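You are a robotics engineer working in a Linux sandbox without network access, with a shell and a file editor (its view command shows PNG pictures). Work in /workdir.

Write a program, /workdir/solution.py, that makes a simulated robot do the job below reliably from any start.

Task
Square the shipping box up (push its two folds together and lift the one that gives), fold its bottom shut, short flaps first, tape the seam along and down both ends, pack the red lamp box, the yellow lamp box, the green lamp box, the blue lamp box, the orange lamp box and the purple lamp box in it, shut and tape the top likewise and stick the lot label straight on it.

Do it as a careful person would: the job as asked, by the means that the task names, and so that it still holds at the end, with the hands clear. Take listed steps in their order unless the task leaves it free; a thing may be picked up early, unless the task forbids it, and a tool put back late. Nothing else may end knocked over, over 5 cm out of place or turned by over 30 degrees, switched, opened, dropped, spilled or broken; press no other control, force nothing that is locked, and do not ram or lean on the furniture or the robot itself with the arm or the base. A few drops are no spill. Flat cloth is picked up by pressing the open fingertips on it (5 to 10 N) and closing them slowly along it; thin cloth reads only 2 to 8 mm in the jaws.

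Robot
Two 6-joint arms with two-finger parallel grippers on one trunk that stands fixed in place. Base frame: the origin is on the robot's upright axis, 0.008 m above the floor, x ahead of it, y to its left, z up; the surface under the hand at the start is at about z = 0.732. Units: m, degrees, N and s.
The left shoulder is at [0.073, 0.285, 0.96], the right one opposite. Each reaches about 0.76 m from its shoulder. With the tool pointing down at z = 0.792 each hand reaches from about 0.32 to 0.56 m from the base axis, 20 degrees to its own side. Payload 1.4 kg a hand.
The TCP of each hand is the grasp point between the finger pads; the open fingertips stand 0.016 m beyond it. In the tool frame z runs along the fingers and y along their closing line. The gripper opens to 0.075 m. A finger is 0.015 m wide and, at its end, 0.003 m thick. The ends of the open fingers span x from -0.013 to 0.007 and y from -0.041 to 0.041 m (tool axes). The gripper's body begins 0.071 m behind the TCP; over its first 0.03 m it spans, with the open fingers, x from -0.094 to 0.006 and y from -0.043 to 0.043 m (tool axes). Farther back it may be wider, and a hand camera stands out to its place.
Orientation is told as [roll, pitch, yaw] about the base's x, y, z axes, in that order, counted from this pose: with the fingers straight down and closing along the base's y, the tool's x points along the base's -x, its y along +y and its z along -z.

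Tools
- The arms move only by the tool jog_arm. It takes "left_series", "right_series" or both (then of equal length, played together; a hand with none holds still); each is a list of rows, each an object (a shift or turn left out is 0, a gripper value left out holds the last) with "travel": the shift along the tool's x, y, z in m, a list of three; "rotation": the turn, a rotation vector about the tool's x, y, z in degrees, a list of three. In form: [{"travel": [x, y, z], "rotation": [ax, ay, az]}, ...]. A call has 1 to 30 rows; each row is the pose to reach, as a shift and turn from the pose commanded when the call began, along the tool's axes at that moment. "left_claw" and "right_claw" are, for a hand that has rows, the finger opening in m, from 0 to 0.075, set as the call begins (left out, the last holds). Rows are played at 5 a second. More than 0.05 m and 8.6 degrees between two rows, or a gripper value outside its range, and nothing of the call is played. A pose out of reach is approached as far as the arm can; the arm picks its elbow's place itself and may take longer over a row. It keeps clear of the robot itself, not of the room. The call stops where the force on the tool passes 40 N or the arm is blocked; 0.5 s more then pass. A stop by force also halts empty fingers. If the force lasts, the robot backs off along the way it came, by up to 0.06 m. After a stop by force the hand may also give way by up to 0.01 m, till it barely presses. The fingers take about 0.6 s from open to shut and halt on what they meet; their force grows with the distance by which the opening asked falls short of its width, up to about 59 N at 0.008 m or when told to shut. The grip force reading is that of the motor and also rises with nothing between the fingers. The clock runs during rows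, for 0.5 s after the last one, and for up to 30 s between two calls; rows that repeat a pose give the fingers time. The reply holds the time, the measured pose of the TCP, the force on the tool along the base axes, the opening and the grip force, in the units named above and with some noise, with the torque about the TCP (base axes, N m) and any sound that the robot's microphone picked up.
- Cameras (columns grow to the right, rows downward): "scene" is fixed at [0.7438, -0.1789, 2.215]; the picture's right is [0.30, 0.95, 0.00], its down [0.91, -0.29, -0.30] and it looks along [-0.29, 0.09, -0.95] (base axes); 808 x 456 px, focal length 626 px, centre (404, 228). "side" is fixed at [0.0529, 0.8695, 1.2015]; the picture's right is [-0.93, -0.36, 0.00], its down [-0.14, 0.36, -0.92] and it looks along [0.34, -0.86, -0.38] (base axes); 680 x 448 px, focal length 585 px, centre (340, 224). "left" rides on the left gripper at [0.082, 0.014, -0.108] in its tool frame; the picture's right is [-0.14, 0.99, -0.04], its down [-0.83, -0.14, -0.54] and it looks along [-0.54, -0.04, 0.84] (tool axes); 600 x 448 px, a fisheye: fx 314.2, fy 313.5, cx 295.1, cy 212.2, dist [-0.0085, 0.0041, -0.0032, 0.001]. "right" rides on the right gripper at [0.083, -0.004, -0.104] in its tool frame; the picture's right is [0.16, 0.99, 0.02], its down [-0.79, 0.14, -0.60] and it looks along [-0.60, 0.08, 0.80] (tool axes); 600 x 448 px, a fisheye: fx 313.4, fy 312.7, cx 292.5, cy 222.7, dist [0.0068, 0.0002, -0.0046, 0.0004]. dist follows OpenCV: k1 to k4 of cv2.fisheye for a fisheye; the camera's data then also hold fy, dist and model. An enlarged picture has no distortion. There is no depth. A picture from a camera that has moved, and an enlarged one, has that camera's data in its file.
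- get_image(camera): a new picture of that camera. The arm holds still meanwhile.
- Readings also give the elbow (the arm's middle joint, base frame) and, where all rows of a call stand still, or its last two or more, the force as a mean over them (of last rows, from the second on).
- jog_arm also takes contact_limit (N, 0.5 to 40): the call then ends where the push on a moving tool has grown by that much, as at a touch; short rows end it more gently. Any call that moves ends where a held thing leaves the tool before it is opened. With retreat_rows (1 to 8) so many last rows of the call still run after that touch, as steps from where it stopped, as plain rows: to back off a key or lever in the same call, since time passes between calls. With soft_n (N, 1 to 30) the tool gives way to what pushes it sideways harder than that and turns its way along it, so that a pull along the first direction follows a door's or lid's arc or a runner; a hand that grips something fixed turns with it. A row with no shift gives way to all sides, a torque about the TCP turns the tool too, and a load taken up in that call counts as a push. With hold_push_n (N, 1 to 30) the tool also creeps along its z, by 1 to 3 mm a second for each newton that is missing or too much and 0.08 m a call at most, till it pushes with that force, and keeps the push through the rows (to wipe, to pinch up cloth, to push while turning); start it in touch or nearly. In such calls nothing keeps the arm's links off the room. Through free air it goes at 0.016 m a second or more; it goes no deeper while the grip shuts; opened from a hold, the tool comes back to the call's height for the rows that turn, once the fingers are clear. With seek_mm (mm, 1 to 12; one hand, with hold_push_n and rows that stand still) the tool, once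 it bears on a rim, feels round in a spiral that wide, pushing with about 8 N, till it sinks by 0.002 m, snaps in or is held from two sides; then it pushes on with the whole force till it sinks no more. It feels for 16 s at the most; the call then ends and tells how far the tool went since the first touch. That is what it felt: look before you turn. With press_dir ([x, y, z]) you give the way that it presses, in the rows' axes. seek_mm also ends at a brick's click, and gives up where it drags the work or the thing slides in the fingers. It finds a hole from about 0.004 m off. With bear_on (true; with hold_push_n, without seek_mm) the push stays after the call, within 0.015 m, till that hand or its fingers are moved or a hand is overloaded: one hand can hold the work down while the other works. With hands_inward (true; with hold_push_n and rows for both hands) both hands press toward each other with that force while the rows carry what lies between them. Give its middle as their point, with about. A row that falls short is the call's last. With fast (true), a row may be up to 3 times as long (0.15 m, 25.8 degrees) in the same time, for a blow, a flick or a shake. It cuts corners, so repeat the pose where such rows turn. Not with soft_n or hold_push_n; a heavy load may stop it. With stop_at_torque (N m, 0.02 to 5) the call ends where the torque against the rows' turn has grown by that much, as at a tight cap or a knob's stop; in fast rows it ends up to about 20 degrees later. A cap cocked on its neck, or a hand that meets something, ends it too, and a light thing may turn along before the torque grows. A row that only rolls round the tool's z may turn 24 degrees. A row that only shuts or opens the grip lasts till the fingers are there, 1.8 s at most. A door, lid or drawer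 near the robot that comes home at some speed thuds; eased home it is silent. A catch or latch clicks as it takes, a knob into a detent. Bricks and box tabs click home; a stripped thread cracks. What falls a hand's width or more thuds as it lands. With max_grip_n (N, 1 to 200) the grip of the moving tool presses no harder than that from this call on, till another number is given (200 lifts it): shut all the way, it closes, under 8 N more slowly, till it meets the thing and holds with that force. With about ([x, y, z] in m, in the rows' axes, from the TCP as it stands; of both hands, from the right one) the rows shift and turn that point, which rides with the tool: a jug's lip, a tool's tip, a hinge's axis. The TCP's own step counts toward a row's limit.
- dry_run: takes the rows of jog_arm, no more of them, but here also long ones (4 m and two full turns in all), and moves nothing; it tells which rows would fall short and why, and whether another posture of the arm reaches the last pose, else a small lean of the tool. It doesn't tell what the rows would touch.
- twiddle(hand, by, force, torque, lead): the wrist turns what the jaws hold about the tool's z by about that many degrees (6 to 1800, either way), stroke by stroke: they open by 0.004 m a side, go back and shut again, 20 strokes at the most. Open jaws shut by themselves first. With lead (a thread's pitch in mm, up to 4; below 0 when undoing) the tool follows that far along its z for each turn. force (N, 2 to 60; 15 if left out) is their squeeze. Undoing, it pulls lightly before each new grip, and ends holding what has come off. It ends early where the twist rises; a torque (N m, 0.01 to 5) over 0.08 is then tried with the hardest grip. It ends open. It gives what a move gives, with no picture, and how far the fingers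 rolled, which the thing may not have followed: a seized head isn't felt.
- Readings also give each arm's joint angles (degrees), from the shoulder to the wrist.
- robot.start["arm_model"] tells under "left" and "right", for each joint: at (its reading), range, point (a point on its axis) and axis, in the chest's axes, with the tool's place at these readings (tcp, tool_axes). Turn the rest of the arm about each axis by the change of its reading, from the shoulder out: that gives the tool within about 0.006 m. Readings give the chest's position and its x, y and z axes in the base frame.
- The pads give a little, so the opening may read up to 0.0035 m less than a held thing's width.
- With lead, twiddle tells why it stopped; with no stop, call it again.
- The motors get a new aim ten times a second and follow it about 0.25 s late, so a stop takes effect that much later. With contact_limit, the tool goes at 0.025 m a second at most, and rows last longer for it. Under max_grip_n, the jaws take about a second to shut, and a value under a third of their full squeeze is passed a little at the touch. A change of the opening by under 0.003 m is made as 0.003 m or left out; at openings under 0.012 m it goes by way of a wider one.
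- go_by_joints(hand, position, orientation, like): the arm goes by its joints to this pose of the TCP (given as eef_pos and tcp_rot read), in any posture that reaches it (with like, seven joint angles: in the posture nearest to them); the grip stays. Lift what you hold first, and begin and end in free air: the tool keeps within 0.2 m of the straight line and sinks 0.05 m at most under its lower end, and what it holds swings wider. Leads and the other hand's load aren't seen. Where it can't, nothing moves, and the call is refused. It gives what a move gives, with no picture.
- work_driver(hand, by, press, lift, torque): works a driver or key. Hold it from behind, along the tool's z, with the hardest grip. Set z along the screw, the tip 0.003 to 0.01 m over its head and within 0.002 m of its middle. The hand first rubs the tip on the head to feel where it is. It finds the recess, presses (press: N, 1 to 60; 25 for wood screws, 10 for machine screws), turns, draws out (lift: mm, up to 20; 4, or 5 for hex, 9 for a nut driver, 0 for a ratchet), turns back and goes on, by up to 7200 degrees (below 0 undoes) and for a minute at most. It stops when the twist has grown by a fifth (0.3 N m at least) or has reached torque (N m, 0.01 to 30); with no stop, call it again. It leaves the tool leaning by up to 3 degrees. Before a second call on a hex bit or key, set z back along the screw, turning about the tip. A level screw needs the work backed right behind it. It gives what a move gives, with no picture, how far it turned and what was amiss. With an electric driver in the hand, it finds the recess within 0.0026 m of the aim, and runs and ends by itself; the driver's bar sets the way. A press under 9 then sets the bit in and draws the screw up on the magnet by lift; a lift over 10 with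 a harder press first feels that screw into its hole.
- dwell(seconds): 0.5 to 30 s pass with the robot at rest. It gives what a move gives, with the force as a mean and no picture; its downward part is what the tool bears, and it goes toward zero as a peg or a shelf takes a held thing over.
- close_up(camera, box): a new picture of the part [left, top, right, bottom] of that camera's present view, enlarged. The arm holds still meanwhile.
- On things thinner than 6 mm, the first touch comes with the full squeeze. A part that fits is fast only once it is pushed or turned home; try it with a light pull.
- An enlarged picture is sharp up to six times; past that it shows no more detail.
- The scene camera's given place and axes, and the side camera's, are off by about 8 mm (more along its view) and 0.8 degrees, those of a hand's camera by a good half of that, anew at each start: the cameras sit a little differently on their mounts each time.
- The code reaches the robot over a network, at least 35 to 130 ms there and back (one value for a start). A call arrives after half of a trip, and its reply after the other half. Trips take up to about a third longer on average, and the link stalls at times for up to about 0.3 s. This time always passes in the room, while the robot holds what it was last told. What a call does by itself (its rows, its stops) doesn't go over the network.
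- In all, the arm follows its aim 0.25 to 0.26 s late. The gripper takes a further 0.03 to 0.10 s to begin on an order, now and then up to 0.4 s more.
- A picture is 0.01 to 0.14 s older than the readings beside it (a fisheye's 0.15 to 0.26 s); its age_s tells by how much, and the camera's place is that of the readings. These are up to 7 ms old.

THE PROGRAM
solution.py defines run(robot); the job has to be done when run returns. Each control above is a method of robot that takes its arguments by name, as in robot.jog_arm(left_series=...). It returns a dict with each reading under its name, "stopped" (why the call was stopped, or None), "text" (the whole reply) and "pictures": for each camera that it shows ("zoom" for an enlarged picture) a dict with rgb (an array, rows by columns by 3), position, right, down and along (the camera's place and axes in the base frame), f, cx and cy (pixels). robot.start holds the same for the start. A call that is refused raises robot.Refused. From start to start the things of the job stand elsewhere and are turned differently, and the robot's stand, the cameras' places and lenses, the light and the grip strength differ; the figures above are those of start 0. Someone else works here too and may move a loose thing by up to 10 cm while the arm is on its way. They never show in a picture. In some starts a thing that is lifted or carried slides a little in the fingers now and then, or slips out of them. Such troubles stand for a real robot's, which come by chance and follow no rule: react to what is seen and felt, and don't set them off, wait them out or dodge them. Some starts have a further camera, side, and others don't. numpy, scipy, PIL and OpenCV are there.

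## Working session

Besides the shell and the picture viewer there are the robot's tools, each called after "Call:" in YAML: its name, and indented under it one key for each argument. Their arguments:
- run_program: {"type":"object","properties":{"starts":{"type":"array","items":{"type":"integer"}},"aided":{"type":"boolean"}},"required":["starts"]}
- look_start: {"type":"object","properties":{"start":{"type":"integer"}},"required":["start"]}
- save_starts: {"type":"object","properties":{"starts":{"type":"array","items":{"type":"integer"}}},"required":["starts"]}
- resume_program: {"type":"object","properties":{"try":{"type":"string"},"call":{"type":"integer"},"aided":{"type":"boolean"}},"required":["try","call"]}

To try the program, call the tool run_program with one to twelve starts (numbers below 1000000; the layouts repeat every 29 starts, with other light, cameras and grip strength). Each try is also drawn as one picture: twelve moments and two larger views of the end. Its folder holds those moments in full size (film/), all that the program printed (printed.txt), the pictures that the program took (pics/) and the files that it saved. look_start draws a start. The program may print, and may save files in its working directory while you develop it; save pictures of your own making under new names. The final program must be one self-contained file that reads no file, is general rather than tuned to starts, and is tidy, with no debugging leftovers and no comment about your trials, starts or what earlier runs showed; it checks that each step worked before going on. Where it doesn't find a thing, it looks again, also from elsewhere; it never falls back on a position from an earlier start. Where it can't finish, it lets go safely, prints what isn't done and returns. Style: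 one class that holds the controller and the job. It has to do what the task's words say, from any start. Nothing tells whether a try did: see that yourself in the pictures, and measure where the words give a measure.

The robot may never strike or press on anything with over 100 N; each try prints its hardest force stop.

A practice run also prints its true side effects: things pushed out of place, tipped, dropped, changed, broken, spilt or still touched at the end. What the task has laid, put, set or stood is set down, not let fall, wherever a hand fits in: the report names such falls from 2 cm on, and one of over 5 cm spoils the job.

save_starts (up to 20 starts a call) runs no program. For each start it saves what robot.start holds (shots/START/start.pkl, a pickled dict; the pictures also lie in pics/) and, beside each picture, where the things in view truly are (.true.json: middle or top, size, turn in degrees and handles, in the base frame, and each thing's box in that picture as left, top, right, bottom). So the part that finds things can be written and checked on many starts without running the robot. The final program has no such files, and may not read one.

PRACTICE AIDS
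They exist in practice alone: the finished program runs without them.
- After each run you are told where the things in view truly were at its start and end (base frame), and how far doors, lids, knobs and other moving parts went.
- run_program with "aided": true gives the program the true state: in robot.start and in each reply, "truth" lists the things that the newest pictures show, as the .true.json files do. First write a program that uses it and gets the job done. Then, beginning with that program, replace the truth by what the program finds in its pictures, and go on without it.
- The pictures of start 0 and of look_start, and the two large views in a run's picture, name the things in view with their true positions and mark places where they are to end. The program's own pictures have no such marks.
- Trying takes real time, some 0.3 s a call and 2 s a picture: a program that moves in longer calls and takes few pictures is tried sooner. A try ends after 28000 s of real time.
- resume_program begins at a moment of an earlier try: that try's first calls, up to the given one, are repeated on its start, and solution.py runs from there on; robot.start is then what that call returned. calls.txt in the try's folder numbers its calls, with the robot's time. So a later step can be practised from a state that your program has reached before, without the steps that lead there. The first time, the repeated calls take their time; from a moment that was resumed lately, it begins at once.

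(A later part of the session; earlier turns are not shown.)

```bash
cd /workdir && cat src/00_head.py src/10_kin.py src/20_motion.py
```

```text
"""Erects, packs, tapes and labels a shipping box with two soft arms.

Units are m, degrees and N. A hand's pose is that of the point between its fingertips.
The box's axes are u (along the seam, to the robot's right), a (across it, away from
the robot) and up.
"""
import itertools
from collections import namedtuple
from functools import partial
from types import SimpleNamespace

import cv2
import numpy as np
from scipy.optimize import differential_evolution, least_squares
from scipy.spatial.distance import cdist
from scipy.spatial.transform import Rotation

Aim = namedtuple("Aim", "p R force moment")
Block = namedtuple("Block", "centre R half")
Flap = namedtuple("Flap", "crease outward along slope skew")

X, Y, Z = np.eye(3)
ZERO = np.zeros(3)
HANDS = ("left", "right")
OTHER = {"left": "right", "right": "left"}
SIDE = {"left": 1, "right": -1}

# The robot.
JOINTS = [0, 1, 3, 4, 5, 6]
STIFFNESS = np.array([80, 80, 80, 10, 10, 10])  # N m per radian
SAG = np.array([[0, 0.26, 0, 0, 0, 0], [0, 0.15, 0.15, 0, 0, 0], [0, 0.04, 0.04, 0.4, 0, 0]])  # under each level link
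DOWN = np.diag([-1.0, 1.0, -1.0])
TIP = 0.016
OPEN = 0.075
FINGER_TAPER = 13
BENT_ELBOW = 24
MAP_CORNER, MAP_CELL = np.array([0, -1]), 0.005

# The things.
LENGTH, WIDTH, HEIGHT, FLAP, BOARD = 0.22, 0.15, 0.111, 0.075, 0.004
ON_FLAPS, ON_BOTTOM = 0.1875, 0.115  # the height of its rim
FOLDS = np.array([[-LENGTH / 2 - 0.001, 0], [LENGTH / 2 + WIDTH + 0.002, 0]])
LAMP_SIDE, LAMP_HEIGHT, LAMP_WEIGHT = 0.046, 0.085, 0.4
HUES = {"red": 0, "yellow": 51, "green": 133, "blue": 220, "orange": 27, "purple": 267}
SLOTS = [(along, across) for across in (0.046, -0.018) for along in (-0.068, 0.068, 0)]
LABEL, FEEDER = np.array([0.06, 0.09, 0]), np.array([0.12, 0.118, 0.075])
PAPER = np.array([1.08, 1.14, 1.3])  # its colour against that of the card
GUN_HALF, GUN_WEIGHT, GUN_CENTRE = 0.029, 4.7, np.array([0.05, 0.01, 0])
HANDLE = Block(np.array([-0.064, 0, 0]), np.eye(3), np.array([0.064, 0.011, 0.016]))
HUB, ROLLER = np.array([0.059, 0.029, 0]), np.array([0.166, -0.037, 0])


def vec(*values):
    return np.array(values, float)


def unit(v):
    return v / np.linalg.norm(v, axis=-1, keepdims=True)


def mix(angle, first, second):
    """The direction that lies angle degrees from first toward second."""
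    return np.cos(np.radians(angle)) * first + np.sin(np.radians(angle)) * second


def spin(rotation_vector):
    return Rotation.from_rotvec(np.array(rotation_vector, float), degrees=True).as_matrix()


def unspin(R):
    return Rotation.from_matrix(R).as_rotvec(degrees=True)


def frame(z, y):
    """Axes with this z and a y as near to the given one as can be."""
    z = unit(z)
    y = unit(y - z * (y @ z))
    return np.stack([np.cross(y, z), y, z], 1)


def wrap(angle, period=360):
    return (angle + period / 2) % period - period / 2


def heading(v):
    return np.degrees(np.arctan2(v[1], v[0]))


def angle_about(first, second, axis):
    return np.degrees(np.arctan2(np.cross(first, second) @ axis, first @ second))


def aim(p, R, force=ZERO, at=None):
    """A pose of a hand, with the force that it exerts at its tip or at another point."""
    return Aim(p, R, force, ZERO if at is None else np.cross(at - p, force))


def shifted(goal, by):
    """An aim that lies by this much from another, without its force."""
    return aim(goal.p + by, goal.R)


def alike(first, second):
    return np.linalg.norm(first.p - second.p) < 0.015 and np.linalg.norm(unspin(first.R @ second.R.T)) < 12


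def title(name):
    return name + " lamp box" * (name in HUES)


def corners(block):
    signs = np.array(list(itertools.product((-1, 1), repeat=3)))
    return block.centre + signs * block.half @ block.R.T


def rod(start, end, radius):
    """Balls (x, y, z, radius) that fill a rod."""
    count = int(np.ceil(np.linalg.norm(np.subtract(end, start)) / max(0.012, radius))) + 1
    return np.c_[np.linspace(start, end, count), np.full(count, radius)]


def wire(blocks):
    """Small balls along the edges of blocks."""
    balls = []
    for block in blocks:
        ticks = [np.linspace(-1, 1, int(half / 0.012) + 2) if half > 0.003 else [0] for half in block.half]
        points = np.array([point for point in itertools.product(*ticks)
                           if sum(abs(t) == 1 or len(line) == 1 for t, line in zip(point, ticks)) > 1])
        balls.append(np.c_[block.centre + points * block.half @ block.R.T, np.full(len(points), 0.002)])
    return np.vstack(balls)


def block_gap(balls, block):
    """The least distance from a block of each set of balls."""
    over = np.abs(block.R.T @ balls.reshape(-1, 4).T[:3] - (block.centre @ block.R)[:, None]) - block.half[:, None]
    distances = np.linalg.norm(np.maximum(over, 0), axis=0) + np.minimum(over.max(0), 0)
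    return (distances.reshape(balls.shape[:-1]) - balls[..., 3]).min(-1)


def ball_gap(balls, others):
    """The least distance from the other balls of each set of balls."""
    distances = cdist(others[:, :3], balls.reshape(-1, 4)[:, :3])
    distances -= others[:, 3:]
    return (distances.min(0).reshape(balls.shape[:-1]) - balls[..., 3]).min(-1)


class BoxPacker:
    """The controller and the job."""

    def __init__(self, robot):
        self.robot = robot
        self.reply = robot.start
        self.random = np.random.default_rng(0)
        self.arms = {hand: self.read_arm(hand) for hand in HANDS}
        for hand, arm in self.arms.items():
            model = robot.start["arm_model"][hand]
            axes = np.array(model["tool_axes"]).T
            tip = np.add(model["tcp"], robot.start["chest position"]) + TIP * axes[:, 2]
            arm.zero = arm.sign * (self.joints_for(hand, tip, axes)[0] - np.array(model["at"])[JOINTS])
            self.take_measured_as_commanded(hand)
        self.lenses = dict(robot.start["pictures"])
        self.camera_errors = {camera: np.zeros(6) for camera in self.lenses}
        self.mounts = {camera: self.mount_of(camera, picture) for camera, picture in self.lenses.items()}
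        self.card = {}
        self.heard = []
        self.table = 0.74
        self.clutter = []
        self.inland = None
        self.places = {}
        self.rim = ON_FLAPS
        self.flaps = 0, 0, 0, 0
        self.obstacles = {
            "robot": [Block(vec(0.02, 0, 0.84), np.eye(3), vec(0.135, 0.455, 0.035)),
                      Block(vec(-0.05, 0, 1.3), np.eye(3), vec(0.05, 0.05, 0.45))],
            "room": [Block(vec(0.8, 0, 0.42), np.eye(3), vec(0.6, 1, 0.42)),
                     Block(vec(1.1, 0, 0.5), np.eye(3), vec(0.5, 1, 0.5)),
                     Block(vec(0, -1.12, 1), np.eye(3), vec(2, 0.5, 1))]}

    # ------------------------------------------------------------------ the arms' geometry

    def read_arm(self, hand):
        """Link lengths and joint ranges from the robot's own model of an arm."""
        model = self.robot.start["arm_model"][hand]
        chest = np.array(self.robot.start["chest position"])
        points, axes = np.array(model["point"])[JOINTS] + chest, unit(np.array(model["axis"])[JOINTS])
        tool = np.array(model["tool_axes"]).T
        wrist = points[5] + axes[5] * ((points[4] - points[5]) @ axes[5])
        links = np.diff([*points[1:4], wrist], axis=0)
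        low, high = np.array(model["range"], float)[JOINTS].T
        low[2] = BENT_ELBOW
        return SimpleNamespace(
            base=vec(*points[0, :2], points[1, 2]), shoulder=np.linalg.norm((points[1] - points[0])[:2]),
            links=np.linalg.norm(np.cross(links, axes[1]), axis=1),
            wrist=tool.T @ (wrist - chest - model["tcp"]) - TIP * Z, low=low + 1.5, high=high - 1.5,
            sign=np.sign([axes[0, 2], 1, 1, 1, axes[4] @ np.cross(axes[1], links[2]), axes[5] @ tool[:, 2]]),
            zero=np.zeros(6), offsets=np.zeros(6), shift=ZERO, claw=OPEN, load=None)

    def chain(self, hand, q):
        """Joint points, joint axes, tip and tool axes at the joint angles q (one posture or many)."""
        arm = self.arms[hand]
        g = np.moveaxis(arm.zero + arm.sign * q, -1, 0)[..., None]
        out, across = mix(g[0], X, Y), mix(g[0], Y, -X)
        points = [arm.base + 0 * out, arm.base + arm.shoulder * out]
        for length, pitch in zip(arm.links, np.cumsum(g[1:4], axis=0)):
            along = mix(pitch, out, -Z)
            points.append(points[-1] + length * along)
        fifth = np.cross(across, along)
        z = mix(g[4], along, np.cross(fifth, along))
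        x = mix(g[5], fifth, np.cross(z, fifth))
        R = np.stack([x, np.cross(z, x), z], -1)
        axes = np.stack([Z + 0 * out, across, across, across, fifth, z], -2) * arm.sign[:, None]
        return np.stack(points + points[-1:], -2), axes, points[-1] - R @ arm.wrist, R

    def joints_for(self, hand, p, R):
        """The joint angles at which a pose is read, and the room left to the joints' ends."""
        arm = self.arms[hand]
        wrist = p + R @ arm.wrist - arm.base
        azimuth = heading(wrist)
        out, across, z = mix(azimuth, X, Y), mix(azimuth, Y, -X), R[:, 2]
        along = unit(z - across * (z @ across))
        fifth = np.cross(across, along)
        upper, fore, last = arm.links
        reach = wrist - last * along - arm.shoulder * out
        span = np.linalg.norm(reach)
        rise = heading((reach @ out, reach[2]))
        first, second = (np.degrees(np.arccos(np.clip((a * a + span * span - b * b) / (2 * a * span), -1, 1)))
                         for a, b in ((upper, fore), (fore, upper)))
        pitches = np.diff([0, -rise - first, second - rise, heading((along @ out, -along[2]))])
        g = vec(azimuth, *pitches, angle_about(along, z, fifth), angle_about(fifth, R[:, 0], z))
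        middle = (arm.low + arm.high) / 2
        q = middle + wrap(arm.sign * (g - arm.zero) - middle)
        return q, min((q - arm.low).min(), (arm.high - q).min()) + 500 * min(0, upper + fore - span)

    def errors(self, hand, q):
        """How far the joints truly stand from their readings: by their zero errors and by sagging."""
        arm = self.arms[hand]
        pitches = np.cumsum((arm.zero + arm.sign * q)[..., 1:4], -1)
        return arm.offsets + np.cos(np.radians(pitches)) @ SAG

    def posture(self, hand, pose):
        """Like joints_for, for a pose that the hand is truly to take."""
        arm = self.arms[hand]
        q, room = self.joints_for(hand, pose[0] - arm.shift, pose[1])
        beyond = room - min((q - arm.low).min(), (arm.high - q).min())
        q = q - self.errors(hand, q)
        return q, min((q - arm.low).min(), (arm.high - q).min()) + beyond

    def pose_at(self, hand, q):
        """Where the hand truly is when its joints read q."""
        arm = self.arms[hand]
        p, R = self.chain(hand, q + self.errors(hand, q))[2:]
        return aim(p + arm.shift, R)

    def read_pose(self, hand):
        R = Rotation.from_euler("xyz", self.reply[hand + "_tcp_rot"], degrees=True).as_matrix() @ DOWN
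        return self.reply[hand + "_eef_pos"] + TIP * R[:, 2], R

    def joints(self, hand):
        return self.joints_for(hand, *self.read_pose(hand))[0]

    def pose(self, hand):
        return self.pose_at(hand, self.joints(hand))

    def opening(self, hand):
        return self.reply[hand + "_gripper_width"]

    def give(self, hand, q, goal):
        """How far the soft joints give under the aim's force and the hand's load."""
        points, axes, p, R = self.chain(hand, q + self.arms[hand].offsets)
        moments = np.cross(p - points, goal.force) + goal.moment
        load = self.arms[hand].load
        if load:
            moments += np.cross(p + R @ load.centre - points, load.weight * Z)
        return np.degrees((axes * moments).sum(1) / STIFFNESS)

    def command(self, hand, goal):
        """The joint command for an aim. Out of reach, the tool leans to keep its working point in place."""
        arm = self.arms[hand]
        q, _ = self.posture(hand, goal)
        give = self.give(hand, q, goal)
        low, high = np.maximum(arm.low, arm.low - give), np.minimum(arm.high, arm.high - give)
        if (q < low).any() or (q > high).any():
            def miss(trial):
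                p, R = self.pose_at(hand, trial)[:2]
                point = arm.load.point if arm.load else ZERO
                return np.r_[1000 * (p - goal.p + (R - goal.R) @ point), 0.25 * unspin(R @ goal.R.T)]
            q = least_squares(miss, np.clip(q, low + 0.1, high - 0.1), bounds=(low, high), max_nfev=25).x
        return np.clip(q + self.give(hand, q, goal), arm.low, arm.high)

    def room(self, hand, goal):
        """The degrees left to the joints' ends at an aim."""
        arm = self.arms[hand]
        q, room = self.posture(hand, goal)
        q = q + self.give(hand, q, goal)
        return min(room, (q - arm.low).min(), (arm.high - q).min())

    def leaned(self, hand, goal, axis, angles):
        """The aim with the tool turned about an axis by the first of these angles that leaves the joints room."""
        best, most = goal, -np.inf
        for angle in angles:
            trial = goal._replace(R=spin(angle * axis) @ goal.R)
            room = self.room(hand, trial)
            if room > most:
                best, most = trial, room
            if room > 9:
                break
        return best

    def balls(self, hand, q, claw=None, loaded=True):
        """Balls that fill an arm, its hand and what that holds (one posture or many)."""
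        arm = self.arms[hand]
        half = (arm.claw if claw is None else claw) / 2
        parts = [rod((-0.044, 0, -0.186), (-0.044, 0, -0.116), 0.031), [(0.088, 0, -0.129, 0.022)],
                 rod((-0.02, 0, -0.141), (0.07, 0, -0.131), 0.008)]
        parts += [rod((x, -0.033, -0.096), (x, 0.033, -0.096), 0.011) for x in (-0.004, -0.044, -0.084)]
        for side in (-1, 1):
            outline = vec((0.003, half + 0.02, -0.082), (0.003, half + 0.0015, -0.002),
                          (-0.006, half + 0.0015, -0.002), (-0.048, half + 0.008, -0.053),
                          (-0.092, half + 0.012, -0.075), (0.003, half + 0.02, -0.082)) * (1, side, 1)
            parts += [rod(start, end, 0.0025)[1:] for start, end in zip(outline, outline[1:])]
        parts = np.vstack(parts + ([arm.load.balls] if arm.load and loaded else []))
        points, axes, p, R = self.chain(hand, q + arm.offsets)
        shoulder, elbow, forearm, wrist = (points[..., i, :] for i in range(1, 5))
        crook = elbow + 0.05 * np.cross(unit(forearm - elbow), axes[..., 1, :])
        motor = wrist + 0.055 * np.cross(unit(wrist - forearm), axes[..., 1, :])
        links = np.concatenate([[shoulder - 0.05 * Z], np.linspace(shoulder, elbow, 7), np.linspace(crook, forearm, 7),
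                                np.linspace(wrist, motor, 3)])
        centres = np.concatenate([np.moveaxis(links, 0, -2), p[..., None, :] + parts[:, :3] @ np.swapaxes(R, -1, -2)], -2)
        radii = np.r_[[0.045] * 8, [0.04] * 7, [0.037] * 3, parts[:, 3]]
        return np.concatenate([centres + arm.shift, np.broadcast_to(radii, centres.shape[:-1])[..., None]], -1)

    @staticmethod
    def on_map(field, points):
        cells = np.clip(np.round((points[..., :2] - MAP_CORNER) / MAP_CELL).astype(int), 0, np.array(field.shape) - 1)
        return field[cells[..., 0], cells[..., 1]]

    def gap(self, balls, ignore=()):
        """How far sets of balls keep from the obstacles."""
        gaps = [block_gap(balls, block) for name, blocks in self.obstacles.items() if name not in ignore
                for block in blocks]
        for field, height in self.clutter:
            above = np.maximum(balls[..., 2] - self.table - height, 0)
            gaps.append((np.hypot(self.on_map(field, balls), above) - balls[..., 3]).min(-1))
        return np.min(gaps, 0)

    def clearance(self, hand, q, ignore=(), claw=None, touch=()):
        """How far postures keep from the obstacles, from the arm itself and from the space that the other arm needs.

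        The fingers and what they hold may touch the obstacles named in touch.
        """
        balls = self.balls(hand, q, claw)
        apart = np.linalg.norm(balls[..., :8, None, :3] - balls[..., None, 18::2, :3], axis=-1)
        gaps = [self.gap(balls[..., 2:, :], (*ignore, *touch)),
                (apart - balls[..., :8, 3:] - balls[..., None, 18::2, 3]).min((-1, -2))]
        body = balls[..., balls.reshape(-1, *balls.shape[-2:])[0, :, 3] > 0.005, :]
        gaps += [block_gap(body, block) for name in touch for block in self.obstacles[name]]
        if "arm" not in ignore:
            gaps.append(ball_gap(balls, self.balls(OTHER[hand], self.arms[OTHER[hand]].commanded)) - 0.02)
        return np.min(gaps, 0)

    def ease(self, hand, aims, ignore=(), claw=None, touch=("table",)):
        """How well a hand can take these aims: 1 with room to spare, below 0 where it can't."""
        room = min(self.room(hand, goal) for goal in aims)
        if room < -15:
            return room / 5
        gap = self.clearance(hand, np.array([self.posture(hand, goal)[0] for goal in aims]), ignore, claw, touch).min()
        return min(1, room / 8) / 2 + min(1, gap / 0.015) / 2 + min(0, room / 8, gap / 0.008)

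    def ease_of_both(self, steps, ignore):
        return min(self.ease(hand, [aims[hand] for aims in steps], ("arm", *ignore), 0) for hand in HANDS)

    # ------------------------------------------------------------------ moving

    def call(self, tool, **arguments):
        reply = getattr(self.robot, tool)(**arguments)
        if "left_eef_pos" in reply:
            self.reply = reply
        self.heard += str(reply.get("heard", "")).replace(",", " ").split()
        return reply

    @staticmethod
    def expect(condition, trouble):
        if not condition:
            raise RuntimeError(trouble)

    def take_measured_as_commanded(self, hand):
        arm = self.arms[hand]
        arm.commanded, arm.goal, arm.in_step = self.joints(hand), self.pose(hand), False

    def play(self, rows, claws=None, **options):
        """Plays joint commands, as many for one hand as for the other."""
        rows = {hand: np.vstack([self.arms[hand].commanded, q]) for hand, q in rows.items()}
        pieces = 1
        for hand, q in rows.items():
            p, R = self.chain(hand, np.linspace(q[:-1], q[1:], 11))[2:]
            shifts = np.linalg.norm(np.diff(p, axis=0), axis=2)
            turns = np.degrees(np.linalg.norm(np.diff(R, axis=0), axis=(2, 3))) / np.sqrt(2)
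            pieces = np.maximum(pieces, np.ceil(10 * np.maximum(shifts / 0.045, turns / 8).max(0)))
            self.arms[hand].claw = (claws or {}).get(hand, self.arms[hand].claw)
        rows = {hand: np.vstack([np.linspace(a, b, int(n) + 1)[1:] for a, b, n in zip(q, q[1:], pieces)])
                for hand, q in rows.items()}
        done = 0
        while done < pieces.sum():
            arguments = {hand + "_claw": float(claw) for hand, claw in (claws or {}).items()}
            for hand, q in rows.items():
                arm = self.arms[hand]
                origin, axes = self.chain(hand, arm.commanded)[2:]
                p, R = self.chain(hand, q[done:done + 30])[2:]
                travels = (p - TIP * R[:, :, 2] - origin) @ axes + TIP * Z
                arguments[hand + "_series"] = [{"travel": travel.tolist(), "rotation": turn.tolist()}
                                               for travel, turn in zip(travels, unspin(axes.T @ R))]
                arm.commanded = q[done:done + 30][-1]
            resting = {hand: self.joints(hand) for hand in HANDS if hand not in rows}
            reply = self.call("jog_arm", **arguments, **options)
            stopped = reply["stopped"] or ("out of reach" if "out of reach" in reply["text"] else None)
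            if stopped:
                self.recover(resting if reply["stopped"] else {}, rows)
            self.check_loads()
            if stopped:
                self.expect("held thing" in stopped, "a move was cut short: " + stopped)
                done += int(stopped.split()[3]) - 1 if stopped.split()[3].isdigit() else 29
                return self.play({hand: q[min(done, len(q) - 1):] for hand, q in rows.items()}, claws, **options)
            done += 30

    def recover(self, resting, moving):
        """A stop makes both arms stay where they are. A hand that was resting on something then presses on it again."""
        self.call("dwell", seconds=0.8)
        for hand in moving:
            self.take_measured_as_commanded(hand)
        for hand, q in resting.items():
            arm = self.arms[hand]
            pressing, arm.commanded, arm.in_step = arm.commanded, q, False
            self.play({hand: [pressing]})

    def check_loads(self):
        for hand, arm in self.arms.items():
            if arm.load and self.opening(hand) < 0.014:
                self.places[arm.load.name][:2], arm.load = self.pose(hand).p[:2], None
                raise InterruptedError(f"a thing has slipped out of the {hand} hand")

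    def between(self, ways, step, turn, starts=None):
        """Aims at most a step and a turn apart, on straight lines through each hand's aims."""
        last = dict(starts or {hand: self.arms[hand].goal for hand in ways})
        rows = {hand: [] for hand in ways}
        for goals in zip(*ways.values()):
            turns = [unspin(goal.R @ last[hand].R.T) for hand, goal in zip(ways, goals)]
            count = max(max(np.linalg.norm(goal.p - last[hand].p) / step, np.linalg.norm(by) / turn)
                        for hand, goal, by in zip(ways, goals, turns))
            for hand, goal, by in zip(ways, goals, turns):
                start, last[hand] = last[hand], goal
                for share in np.linspace(0, 1, max(1, int(np.ceil(count - 1e-6))) + 1)[1:]:
                    blend = Aim(*(a + share * (b - a) for a, b in zip(start, goal)))
                    rows[hand].append(blend._replace(R=spin(share * by) @ start.R))
        return rows

    def move(self, ways, step=0.015, turn=6, claws=None):
        """Moves one hand or both on straight lines through lists of aims."""
        rows = self.between(ways, step, turn)
        self.play({hand: [self.command(hand, row) for row in rows[hand]] for hand in ways}, claws)
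        for hand, way in ways.items():
            self.arms[hand].goal = way[-1]

    def move_both(self, steps, step=0.01, turn=4):
        self.move({hand: [aims[hand] for aims in steps] for hand in HANDS}, step, turn)

    def grip(self, hand, claw, force=200):
        goal = self.arms[hand].goal
        self.play({hand: [self.command(hand, goal)] * 3}, {hand: claw}, max_grip_n=force)
        self.arms[hand].goal = goal

    def route(self, hand, start, end, margin=0.02):
        """Postures that lead clear of everything from start to end."""
        arm = self.arms[hand]
        ends = np.array([start, end])
        tips, slack = self.pose_at(hand, ends).p, self.clearance(hand, ends) - 0.002

        def free(a, b):
            q = np.linspace(a, b, int(np.abs(b - a).max() / 3) + 3)
            away = np.linalg.norm(self.pose_at(hand, q).p[:, None] - tips, axis=2)
            return (self.clearance(hand, q) >= np.minimum(margin, (slack + 0.15 * away).min(1))).all()

        if free(start, end):
            return [end]
        for lift in (0.05, 0.1, 0.16):
            raised = [self.command(hand, shifted(self.pose_at(hand, q), (tips[:, 2].max() + lift - tip[2]) * Z))
                      for q, tip in zip(ends, tips)]
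            if free(start, raised[0]) and free(*raised) and free(raised[1], end):
                return [*raised, end]
        for spread in (15, 30, 45):
            vias = start + self.random.random((300, 1)) * (end - start) + self.random.normal(0, spread, (300, 6))
            vias = np.clip(vias, arm.low + 3, arm.high - 3)
            vias = vias[(self.clearance(hand, vias) > margin) & self.faces_outward(hand, vias)]
            from_start, to_end = [], []
            for via in sorted(vias, key=lambda q: np.linalg.norm((ends - q) * (1, 1, 1, 1, 1, 0.3), axis=1).sum())[:40]:
                leaves, arrives = free(start, via), free(via, end)
                if leaves and arrives:
                    return [via, end]
                from_start += [via] * int(leaves)
                to_end += [via] * int(arrives)
            for first, second in itertools.product(from_start[:5], to_end[:5]):
                if free(first, second):
                    return [first, second, end]
        if margin > 0.005:
            return self.route(hand, start, end, margin / 2)
        raise RuntimeError(f"the {hand} arm finds no clear way")

    def faces_outward(self, hand, q):
        """Whether the wrist lies well ahead of the arm's upright axis, where its posture is plain."""
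        wrist = self.chain(hand, q)[0][..., 4, :] - self.arms[hand].base
        return (wrist * mix(q[..., :1], X, Y)).sum(-1) > 0.09

    def travel(self, hand, goal, claw=None):
        """Takes a hand through free air to an aim."""
        arm = self.arms[hand]
        if not arm.in_step:
            self.fall_in_step(hand)
        arm.claw = arm.claw if claw is None else claw
        end = self.command(hand, goal)
        sag = self.give(hand, end, goal)
        way = self.route(hand, self.joints(hand), end - sag)
        way = [np.clip(q + self.give(hand, q, goal), arm.low, arm.high) for q in way[:-1]] + [end]
        self.play({hand: way}, None if claw is None else {hand: claw})
        arm.goal = goal
        if not arm.in_step:
            self.fall_in_step(hand)

    def fall_in_step(self, hand):
        """Rows count from the pose last commanded: after a stop, this makes that pose known again."""
        arm = self.arms[hand]
        q = np.clip(arm.commanded, arm.low, arm.high)
        p, R = self.chain(hand, q)[2:]
        try:
            reply = self.call("go_by_joints", hand=hand, position=(p - TIP * R[:, 2]).tolist(),
                              orientation=Rotation.from_matrix(R @ DOWN).as_euler("xyz", degrees=True).tolist(),
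                              like=np.insert(q, 2, 0).tolist())
        except self.robot.Refused:
            return
        arm.commanded, arm.in_step = q, not reply["stopped"]

    def stand_back(self, hand, points=None):
        """Folds an arm away to where it hides the least of the table, or of these points, from the scene camera."""
        if points is None:
            points = self.patch(vec(0.5, 0, self.table), 0.22, 0.55, 0.055).reshape(-1, 3)
        eye = self.camera_pose("scene")[0]
        rays = unit(np.asarray(points) - eye)
        q = np.array([(SIDE[hand] * swing, lift, bend, nod, 90, 0) for swing in range(-30, 121, 15)
                      for lift, bend, nod in ((-25, 110, 75), (-40, 112, 72), (-55, 108, 78))], float)
        q = q[self.clearance(hand, q) > 0.025]
        balls = self.balls(hand, q)
        misses = np.linalg.norm(np.cross(balls[:, :, None, :3] - eye, rays), axis=-1) - balls[:, :, 3:]
        hidden = (misses.min(1) < 0.02).mean(1)
        far = np.abs(q - self.joints(hand)).max(1)
        near = self.pose_at(hand, q).p[:, 1] * SIDE[hand] < 0.25
        self.travel(hand, self.pose_at(hand, q[np.argmin(hidden + 0.05 * near + far / 5000)]))
```

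```bash
cd /workdir && cat src/30_vision.py src/35_shapes.py src/38_calib.py
```

```text
    # ------------------------------------------------------------------ seeing

    def mount_of(self, camera, picture):
        """A camera's given place and axes: in the base frame, or in that of the hand that it rides on."""
        p = np.array(picture["position"], float)
        R = Rotation.from_matrix(np.stack([picture[key] for key in ("right", "down", "along")], 1)).as_matrix()
        if camera in HANDS:
            tip, axes = self.read_pose(camera)
            return axes.T @ (p - tip), axes.T @ R
        return p, R

    def camera_pose(self, camera, q=None):
        """A camera's true place and axes; that of a hand's camera when the joints read q."""
        (p, R), error = self.mounts[camera], self.camera_errors[camera]
        p, R = p + R @ error[:3], R @ spin(error[3:])
        if camera in HANDS:
            hand = self.pose_at(camera, q)
            return hand.p + hand.R @ p, hand.R @ R
        return p, R

    def view_of(self, camera, picture):
        return SimpleNamespace(
            camera=camera, rgb=np.ascontiguousarray(picture["rgb"]), q=self.joints(camera) if camera in HANDS else None,
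            focal=vec(picture["f"], picture.get("fy", picture["f"])), centre=vec(picture["cx"], picture["cy"]),
            fisheye=picture["dist"] if picture.get("model") == "fisheye" else None,
            postures=[(hand, self.joints(hand), self.opening(hand)) for hand in HANDS])

    def project(self, view, points):
        p, R = self.camera_pose(view.camera, view.q)
        seen = (points - p) @ R
        flat, depth = seen[..., :2], seen[..., 2:]
        if view.fisheye is None:
            return view.centre + view.focal * flat / np.maximum(depth, 0.01)
        radius = np.linalg.norm(flat, axis=-1, keepdims=True) + 1e-12
        angle = np.arctan2(radius, depth)
        return view.centre + view.focal * flat / radius * angle * np.polyval([*view.fisheye[::-1], 1], angle ** 2)

    def look(self, camera, points=None):
        """A new picture; with points, one that is enlarged round them."""
        if camera in HANDS:
            self.call("dwell", seconds=0.5)
        if points is None:
            return self.view_of(camera, self.call("get_image", camera=camera)["pictures"][camera])
        whole = self.view_of(camera, self.lenses[camera])
        size = vec(*whole.rgb.shape[1::-1])
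        pixels = self.project(whole, np.asarray(points))
        half = size / 2 * np.clip((np.ptp(pixels, axis=0) / size).max(), 1 / 5, 0.9)
        middle = np.clip((pixels.min(0) + pixels.max(0)) / 2, half, size - half)
        box = [int(edge) for edge in (*(middle - half), *(middle + half))]
        return self.view_of(camera, self.call("close_up", camera=camera, box=box)["pictures"]["zoom"])

    @staticmethod
    def sample(image, pixels):
        maps = np.float32(pixels).reshape(-1, pixels.shape[-2], 2)
        values = cv2.remap(image, maps, None, cv2.INTER_LINEAR)
        return values.reshape(pixels.shape[:-1] + image.shape[2:])

    @staticmethod
    def smooth(view):
        return cv2.GaussianBlur(np.float32(view.rgb), (0, 0), 1.0)

    @staticmethod
    def tint(rgb):
        """A colour without its brightness."""
        return (rgb + 1) / (rgb + 1).sum(-1, keepdims=True)

    def likeness(self, view, colour, tolerance, darkest=0.3):
        """A picture that is 1 where the view has this colour in any light and -1 where it hasn't."""
        rgb = self.smooth(view)
        off = np.linalg.norm(self.tint(rgb) - self.tint(colour), axis=-1) / tolerance
        bright = rgb.sum(-1) / colour.sum() / darkest
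        return np.float32(np.clip(3 * np.minimum(1 - off, bright - 1), -1, 1))

    def hues(self, view):
        """A view's hue, saturation and value, and the table's hue in it."""
        hue, saturation, value = np.moveaxis(cv2.cvtColor(self.smooth(view) / 255, cv2.COLOR_RGB2HSV), -1, 0)
        table = np.median(np.r_[185, hue[(hue > 150) & (hue < 214) & (saturation > 0.55) & (value > 0.2)]])
        return hue, saturation, value, table

    def hue_likeness(self, view, name, palest=0.33):
        """Like likeness, for one of the strong colours. Where another of them shows, it is 0."""
        hue, saturation, value, table = self.hues(view)
        strong = np.min([(saturation - palest) / 0.05, (value - 0.13) / 0.03, np.abs(hue - table) / 2 - 3.5], 0)
        fits = {other: np.clip(np.minimum(strong, 4 - np.abs(wrap(hue - middle)) / 3), -1, 1)
                for other, middle in HUES.items()}
        return np.float32(np.maximum(fits.pop(name), np.minimum(np.max(list(fits.values()), 0), 0)))

    def only_hue(self, view, name):
        return np.where(self.hue_likeness(view, name) > 0, np.float32(1), np.float32(-1))

    def shaded_card(self, view):
        """Like likeness, for card that may stand in the shade and take on the table's colour."""
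        return self.likeness(view, self.card[view.camera] * (0.98, 1, 0.95), 0.045, 0.06)

    def unhidden(self, view):
        """A picture that is 0 where an arm may be in the way and 1 elsewhere."""
        mask = np.ones(view.rgb.shape[:2], np.float32)
        eye, axes = self.camera_pose(view.camera, view.q)
        balls = np.vstack([self.balls(hand, q, claw, loaded=False) for hand, q, claw in view.postures])
        balls = balls[(balls[:, :3] - eye) @ axes[:, 2] > 0.07]
        radii = (balls[:, 3] + 0.006) * view.focal[0] / np.linalg.norm(balls[:, :3] - eye, axis=1)
        for pixel, radius in zip(np.clip(self.project(view, balls[:, :3]), -9999, 9999), radii):
            cv2.circle(mask, (int(pixel[0]), int(pixel[1])), int(radius), 0, -1)
        return mask

    def outline(self, view, solids, spacing=5):
        """The silhouette of convex solids: its mask, and points on its edge with their outward normals.

        The points are given as weights on the solids' corners, so that they move with these.
        """
        eye = self.camera_pose(view.camera, view.q)[0]
        points = np.vstack(solids)
        mask = np.zeros(view.rgb.shape[:2], np.uint8)
        pick, first, weights, normals = np.eye(len(points)), 0, [], []
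        for solid in solids:
            seen = (solid - eye) @ frame(solid.mean(0) - eye, vec(0.6, 0.8, 0.1))
            ring = first + cv2.convexHull(np.float32(seen[:, :2] / seen[:, 2:]), returnPoints=False)[:, 0]
            first += len(solid)
            pixels, rim = self.project(view, points[ring]), []
            lengths = np.linalg.norm(np.roll(pixels, -1, 0) - pixels, axis=1)
            for a, b, length in zip(ring, np.roll(ring, -1), lengths):
                line = np.linspace(pick[a], pick[b], min(int(length / spacing), 40) + 2)
                rim.append(self.project(view, line @ points))
                weights.append(line[1:-1])
                normals.append(unit(rim[-1][2:] - rim[-1][:-2])[:, ::-1] * (1, -1))
            cv2.fillPoly(mask, [np.int32(np.clip(np.vstack(rim), -9999, 9999) * 16)], 1, shift=4)
        weights, normals = np.vstack(weights), np.vstack(normals)
        pixels = self.project(view, weights @ points)
        beyond = self.sample(mask, pixels[:, None] + normals[:, None] * vec(2, 4, 7)[:, None])
        keep = ~beyond.any(1) & ((pixels > 6) & (pixels < vec(*mask.shape[::-1]) - 7)).all(1)
        return mask, weights[keep], normals[keep]

    def edges(self, view, likeness, solids, reach):
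        """Where the picture shows the edge of a silhouette, sought up to reach pixels to both sides."""
        _, weights, normals = self.outline(view, solids)
        found = SimpleNamespace(view=view, weights=weights, normals=normals, pixels=normals, sought=0)
        if not len(weights):
            return found
        pixels = self.project(view, weights @ np.vstack(solids))
        width = 4 + reach // 4
        offsets = np.arange(-reach - width, reach + width + 1)
        lines = pixels[:, None] + normals[:, None] * offsets[:, None]
        visible = self.sample(self.unhidden(view), lines) > 0.99
        sums = np.cumsum(self.sample(likeness, lines) * visible, 1)
        steps = (2 * sums[:, width:-width] - sums[:, :-2 * width] - sums[:, 2 * width:]) / width
        best = np.argmax(steps - 0.3 * np.abs(offsets[width:-width]) / reach, 1)
        rows = np.arange(len(best))
        slopes = np.linalg.norm(np.gradient(self.sample(self.smooth(view), lines), axis=1), axis=2)
        near = best[:, None] + width + np.arange(-3, 5)
        slopes = slopes[rows[:, None], near] ** 3 + 1e-9
        pixels = pixels + normals * ((slopes * offsets[near]).sum(1) / slopes.sum(1))[:, None]
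        good = steps[rows, best] > 1.15
        found.weights, found.normals, found.pixels = weights[good], normals[good], pixels[good]
        found.sought = visible[:, reach:-reach].all(1).sum()
        return found

    def misfit(self, edges, solids):
        """How many pixels the solids' silhouette lies off the edges found."""
        return ((self.project(edges.view, edges.weights @ np.vstack(solids)) - edges.pixels) * edges.normals).sum(1)

    def fit(self, views, likenesses, shape, guess, spreads, reaches=(16, 8, 4)):
        """The numbers at which shape(numbers) best fits the views, and the share of its edge that is met."""
        guess, spreads = np.array(guess, float), np.array(spreads, float)
        steps = np.zeros(len(guess))
        for reach in reaches:
            solids = shape(guess + steps * spreads)
            found = [self.edges(view, likeness, solids, reach) for view, likeness in zip(views, likenesses)]

            def misses(trial):
                moved = shape(guess + trial * spreads)
                off = np.concatenate([self.misfit(edges, moved) for edges in found]) * 4 / reach
                return np.r_[0.6 * np.sign(off) * np.sqrt(np.log1p(off ** 2)), trial]
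            steps = least_squares(misses, steps, max_nfev=15, ftol=1e-4).x
        solids = shape(guess + steps * spreads)
        met = sum((np.abs(self.misfit(edges, solids)) < 2.5).sum() for edges in found)
        return guess + steps * spreads, met / max(20, sum(edges.sought for edges in found))

    def search(self, view, likeness, shape, guess, reach, yaws, depth=0):
        """The place within reach of the guess and the yaw at which shape(x, y, yaw, ...) best covers its colour.

        Sides that reach depth below the shape may have any colour.
        """
        likeness = likeness * self.unhidden(view)
        eye = self.camera_pose(view.camera, view.q)[0]
        best, best_score = guess, -np.inf
        for yaw in yaws:
            solids = shape(vec(*guess[:2], yaw, *guess[3:]))
            points = np.vstack(solids)
            middle, extent = (points.min(0) + points.max(0)) / 2, np.ptp(points, axis=0)
            cell = max(0.0015, extent.max() / 70)
            span, extra = int((0.75 * np.linalg.norm(extent) + depth / 2) / cell), int(reach / cell) + 1
            ticks = np.arange(-span - extra, span + extra + 1) * cell
            grid = middle + ticks[:, None, None] * X + ticks[None, :, None] * Y
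            inside, body = np.zeros((2, 2 * span + 1, 2 * span + 1), np.float32)
            for solid in solids:
                for mask, points in ((inside, solid), (body, np.vstack([solid, solid - depth * Z]))):
                    cast = eye + (points - eye) * ((middle[2] - eye[2]) / (points[:, 2:] - eye[2]))
                    cv2.fillConvexPoly(mask, cv2.convexHull(np.int32(np.round((cast - middle)[:, 1::-1] / cell + span))), 1)
            template = inside + body - cv2.dilate(body, np.ones((7, 7)))
            scores = cv2.matchTemplate(self.sample(likeness, self.project(view, grid)), template, cv2.TM_CCORR)
            score = scores.max() / np.abs(template).sum()
            if score > best_score:
                shift = (np.array(np.unravel_index(scores.argmax(), scores.shape)) - extra) * cell
                best, best_score = vec(*(guess[:2] + shift), yaw, *guess[3:]), score
        return best, best_score

    @staticmethod
    def patch(centre, half_x, half_y, cell=0.005):
        """A level grid of points round a centre."""
        xs, ys = np.arange(-half_x, half_x + 1e-9, cell), np.arange(-half_y, half_y + 1e-9, cell)
        return centre + xs[:, None, None] * X + ys[None, :, None] * Y

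    # ------------------------------------------------------------------ the things' shapes

    @staticmethod
    def carton(centre, R, corner=90, upper=(0, 0, 0, 0), lower=(0, 0, 0, 0)):
        """The carton's panels. R holds u, a and the tube's axis; flaps count front, right, back, left."""
        u, a, axis = R.T
        slant = mix(corner, u, a)
        blocks = []
        for side, along, over in zip(range(4), (u, slant, -u, -slant), (-slant, u, slant, -u)):
            length, apart = (WIDTH, LENGTH) if side % 2 else (LENGTH, WIDTH)
            height = HEIGHT - 2 * BOARD * (side % 2)
            outward = np.cross(along, axis)
            middle = centre + apart / 2 * over + BOARD / 2 * outward
            blocks.append(Block(middle, frame(axis, outward), vec(length, BOARD, height) / 2))
            for end, angle in ((axis, upper[side]), (-axis, lower[side])):
                flap = mix(angle, end, -outward)
                blocks.append(Block(middle + height / 2 * end + FLAP / 2 * flap, frame(flap, np.cross(flap, along)),
                                    vec(length - 0.006, BOARD, FLAP) / 2))
        return blocks

    def lying_carton(self, x, y, yaw, corner=2):
        """The carton on its front wall, whose middle is at x, y."""
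        u = mix(yaw, X, Y)
        centre = vec(x, y, self.table + BOARD) + WIDTH / 2 * mix(corner, u, Z)
        return self.carton(centre, np.stack([u, Z, np.cross(u, Z)], 1), corner)

    def flat_faces(self, place):
        """The faces of the flat carton that the light falls on, with their rounded edges."""
        blocks = [block._replace(half=block.half + (0.0012, 0, 0.0017)) for block in self.lying_carton(*place)]
        return ([corners(block._replace(half=block.half - 0.012 * X)) for block in blocks[:6]]
                + [corners(block)[[2, 3, 6, 7]] for block in blocks[6:]])

    def lying_gun(self, place):
        """The front end of the handle and the gun's axes: x along the handle, z along the roll's axle."""
        return vec(*place[:2], self.table + GUN_HALF), spin(place[2] * Z)

    @staticmethod
    def gun_faces(p, R):
        """The gun's blue parts: the handle and the face of the hub."""
        hub = HUB + 0.025 * Z + 0.0365 * mix(np.arange(0, 360, 15)[:, None], X, Y)
        handle = [corners(HANDLE._replace(half=HANDLE.half - 0.004 * (1 - axis))) for axis in (X, Y, Z)]
        return [p + np.vstack(handle) @ R.T, p + hub @ R.T]

    @staticmethod
    def gun_blocks(p, R):
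        parts = [HANDLE, Block(vec(0.138, -0.008, 0), spin(-35 * Z), vec(0.055, 0.022, GUN_HALF)),
                 Block(HUB, np.eye(3), vec(0.055, 0.04, GUN_HALF)), Block(HUB, np.eye(3), vec(0.04, 0.055, GUN_HALF))]
        return [Block(p + R @ part.centre, R @ part.R, part.half) for part in parts]

    def lamp_block(self, place):
        """A lamp box that stands, or that is tipped over by 90 degrees."""
        x, y, yaw, side, height, tipped = place
        return Block(vec(x, y, self.table + (side if tipped else height) / 2), spin(yaw * Z) @ spin(tipped * Y),
                     vec(side, side, height) / 2)

    def label_block(self, place):
        return Block(vec(*place[:2], self.table + place[3]), spin(place[2] * Z), LABEL / 2)

    def feeder_block(self, place):
        R = spin(place[2] * Z)
        return Block(vec(*place[:2], self.table) + R @ (0, 0.039, FEEDER[2] / 2), R, FEEDER / 2)

    def standing_box(self, place):
        """The squared carton, which stands on its open flaps or on its shut bottom."""
        centre = vec(*place[:2], self.table + self.rim - HEIGHT / 2)
        return self.carton(centre, spin(place[2] * Z), place[3], self.flaps, [90 * (self.rim == ON_BOTTOM)] * 4)

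    # ------------------------------------------------------------------ calibration

    def viewpoints(self, hand, points, count, farthest=0.42, facing=Z):
        """Postures, as unlike each other as can be, from which a hand's camera sees points that face this way."""
        arm = self.arms[hand]
        q = self.random.uniform(np.maximum(arm.low + 5, (-75, -45, 0, -70, 30, -110)),
                                np.minimum(arm.high - 5, (75, 80, 160, 90, 150, 110)), (60000, 6))
        eyes, axes = self.camera_pose(hand, q)
        sight = points.mean(0) - eyes
        seen = (points - eyes[:, None]) @ axes
        across, down = np.moveaxis(np.degrees(np.arctan2(seen[..., :2], seen[..., 2:])), -1, 0)
        good = ((np.abs(across) < 50) & (down > -40) & (down < 36)).all(1) & (unit(sight) @ facing < -0.6)
        q, distance = q[good], np.linalg.norm(sight[good], axis=1)
        good = (self.clearance(hand, q) > 0.035) & self.faces_outward(hand, q)
        q, distance = q[good], distance[good]
        if len(q) < count:
            return q
        q = q[distance <= max(farthest, np.percentile(distance, 40))]
        chosen = [q[np.abs(q - self.joints(hand)).max(1).argmin()]]
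        while len(chosen) < count:
            apart = np.linalg.norm((q[:, None] - chosen) * (1, 0.7, 0.7, 1, 1, 0.5), axis=2)
            chosen.append(q[apart.min(1).argmax()])
        return sorted(chosen, key=lambda posture: posture[5])

    def card_likeness(self, view, points):
        """Where a view shows card, whose colour in this camera is read off at the points."""
        pixels = self.project(view, points)
        rgb = self.sample(self.smooth(view), pixels)[self.sample(self.unhidden(view), pixels) > 0.5]
        rgb = rgb[(np.linalg.norm(self.tint(rgb) - self.tint(self.card[view.camera]), axis=1) < 0.07) & (rgb[:, 0] > 60)]
        if len(rgb) > 20:
            self.card[view.camera] = np.median(rgb, 0)
        return self.likeness(view, self.card[view.camera], 0.028, 0.4)

    def adjust(self, views, place):
        """Finds the joints' zero errors, the cameras' errors and the table's height from views of the flat carton."""
        def shape(numbers):
            self.table, self.camera_errors["scene"] = numbers[3], numbers[4:10]
            for hand, part in zip(HANDS, numbers[10:].reshape(2, 15)):
                arm, upright = self.arms[hand], vec(0, 25, 90, 65, 90, 0)
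                arm.offsets, self.camera_errors[hand] = part[:6], part[9:]
                arm.shift = part[6:9] - np.diff(self.chain(hand, upright + [0 * arm.offsets, arm.offsets])[2], axis=0)[0]
            return self.flat_faces(numbers[:3])

        middle = self.patch(vec(*place[:2], self.table) + WIDTH / 2 * mix(place[2], X, Y), 0.08, 0.1)
        likenesses = [self.card_likeness(view, middle) for view in views]
        spreads = np.r_[0.05, 0.05, 5, 0.02, 0.008, 0.008, 0.015, [0.6] * 3,
                        [0.4, 0.12, 0.12, 3, 3, 3, 0.002, 0.002, 0.002, 0.004, 0.004, 0.008, 0.4, 0.4, 0.4] * 2]
        numbers, met = self.fit(views, likenesses, shape, np.r_[place, self.table, np.zeros(36)], spreads, (40, 24, 12, 6, 4))
        return numbers[:3], met

    def calibrate(self):
        """Brings both arms and their cameras into line with the scene camera."""
        guess, reach = vec(0.47, 0.06, -90), 0.25
        for _ in range(3):
            place = self.locate("carton", "left", guess, reach)
            u = mix(place[2], X, Y)
            sheet = Block(vec(*place[:2], self.table) + WIDTH / 2 * u, frame(Z, np.cross(Z, u)), vec(0.16, 0.11, 0))
            around = corners(sheet._replace(half=1.45 * sheet.half))
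            views = [self.look("scene", around)]
            for hand in HANDS:
                for q in self.viewpoints(hand, corners(sheet), 8):
                    self.travel(hand, self.pose_at(hand, q))
                    views.append(self.look(hand))
                self.stand_back(hand)
            place, met = self.adjust(views, place)
            guess, reach = self.locate("carton", "left", place, 0.12), 0.12
            if met > 0.6 and np.linalg.norm((guess - place) * (1, 1, 0.003)) < 0.005:
                return
        raise RuntimeError("the cameras don't agree on where the carton lies")

    def feel_table(self, hand):
        """Sets the fingertips on a bare spot of the table, and so finds their true height."""
        spots = self.patch(vec(0.42, 0.2 * SIDE[hand], self.table), 0.14, 0.34, 0.02).reshape(-1, 3)
        spots = spots[self.on_map(self.inland, spots) > 0.025]
        touch = max((aim(spot, spin((heading(spot - self.arms[hand].base) + roll) * Z) @ DOWN)
                     for spot in spots for roll in (-80, 0, 80)),
                    key=lambda goal: self.ease(hand, [goal], (), 0) - abs(goal.p[1]))
        self.travel(hand, shifted(touch, 0.04 * Z), 0)
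        self.move({hand: [shifted(touch, -0.015 * Z)]}, 0.008)
        error = self.pose(hand).p[2] - self.table
        self.move({hand: [shifted(touch, 0.06 * Z)]})
        if abs(error) > 0.011:
            raise RuntimeError("the table isn't felt where it is seen")
        self.arms[hand].shift = self.arms[hand].shift - error * Z
        self.stand_back(hand)
```

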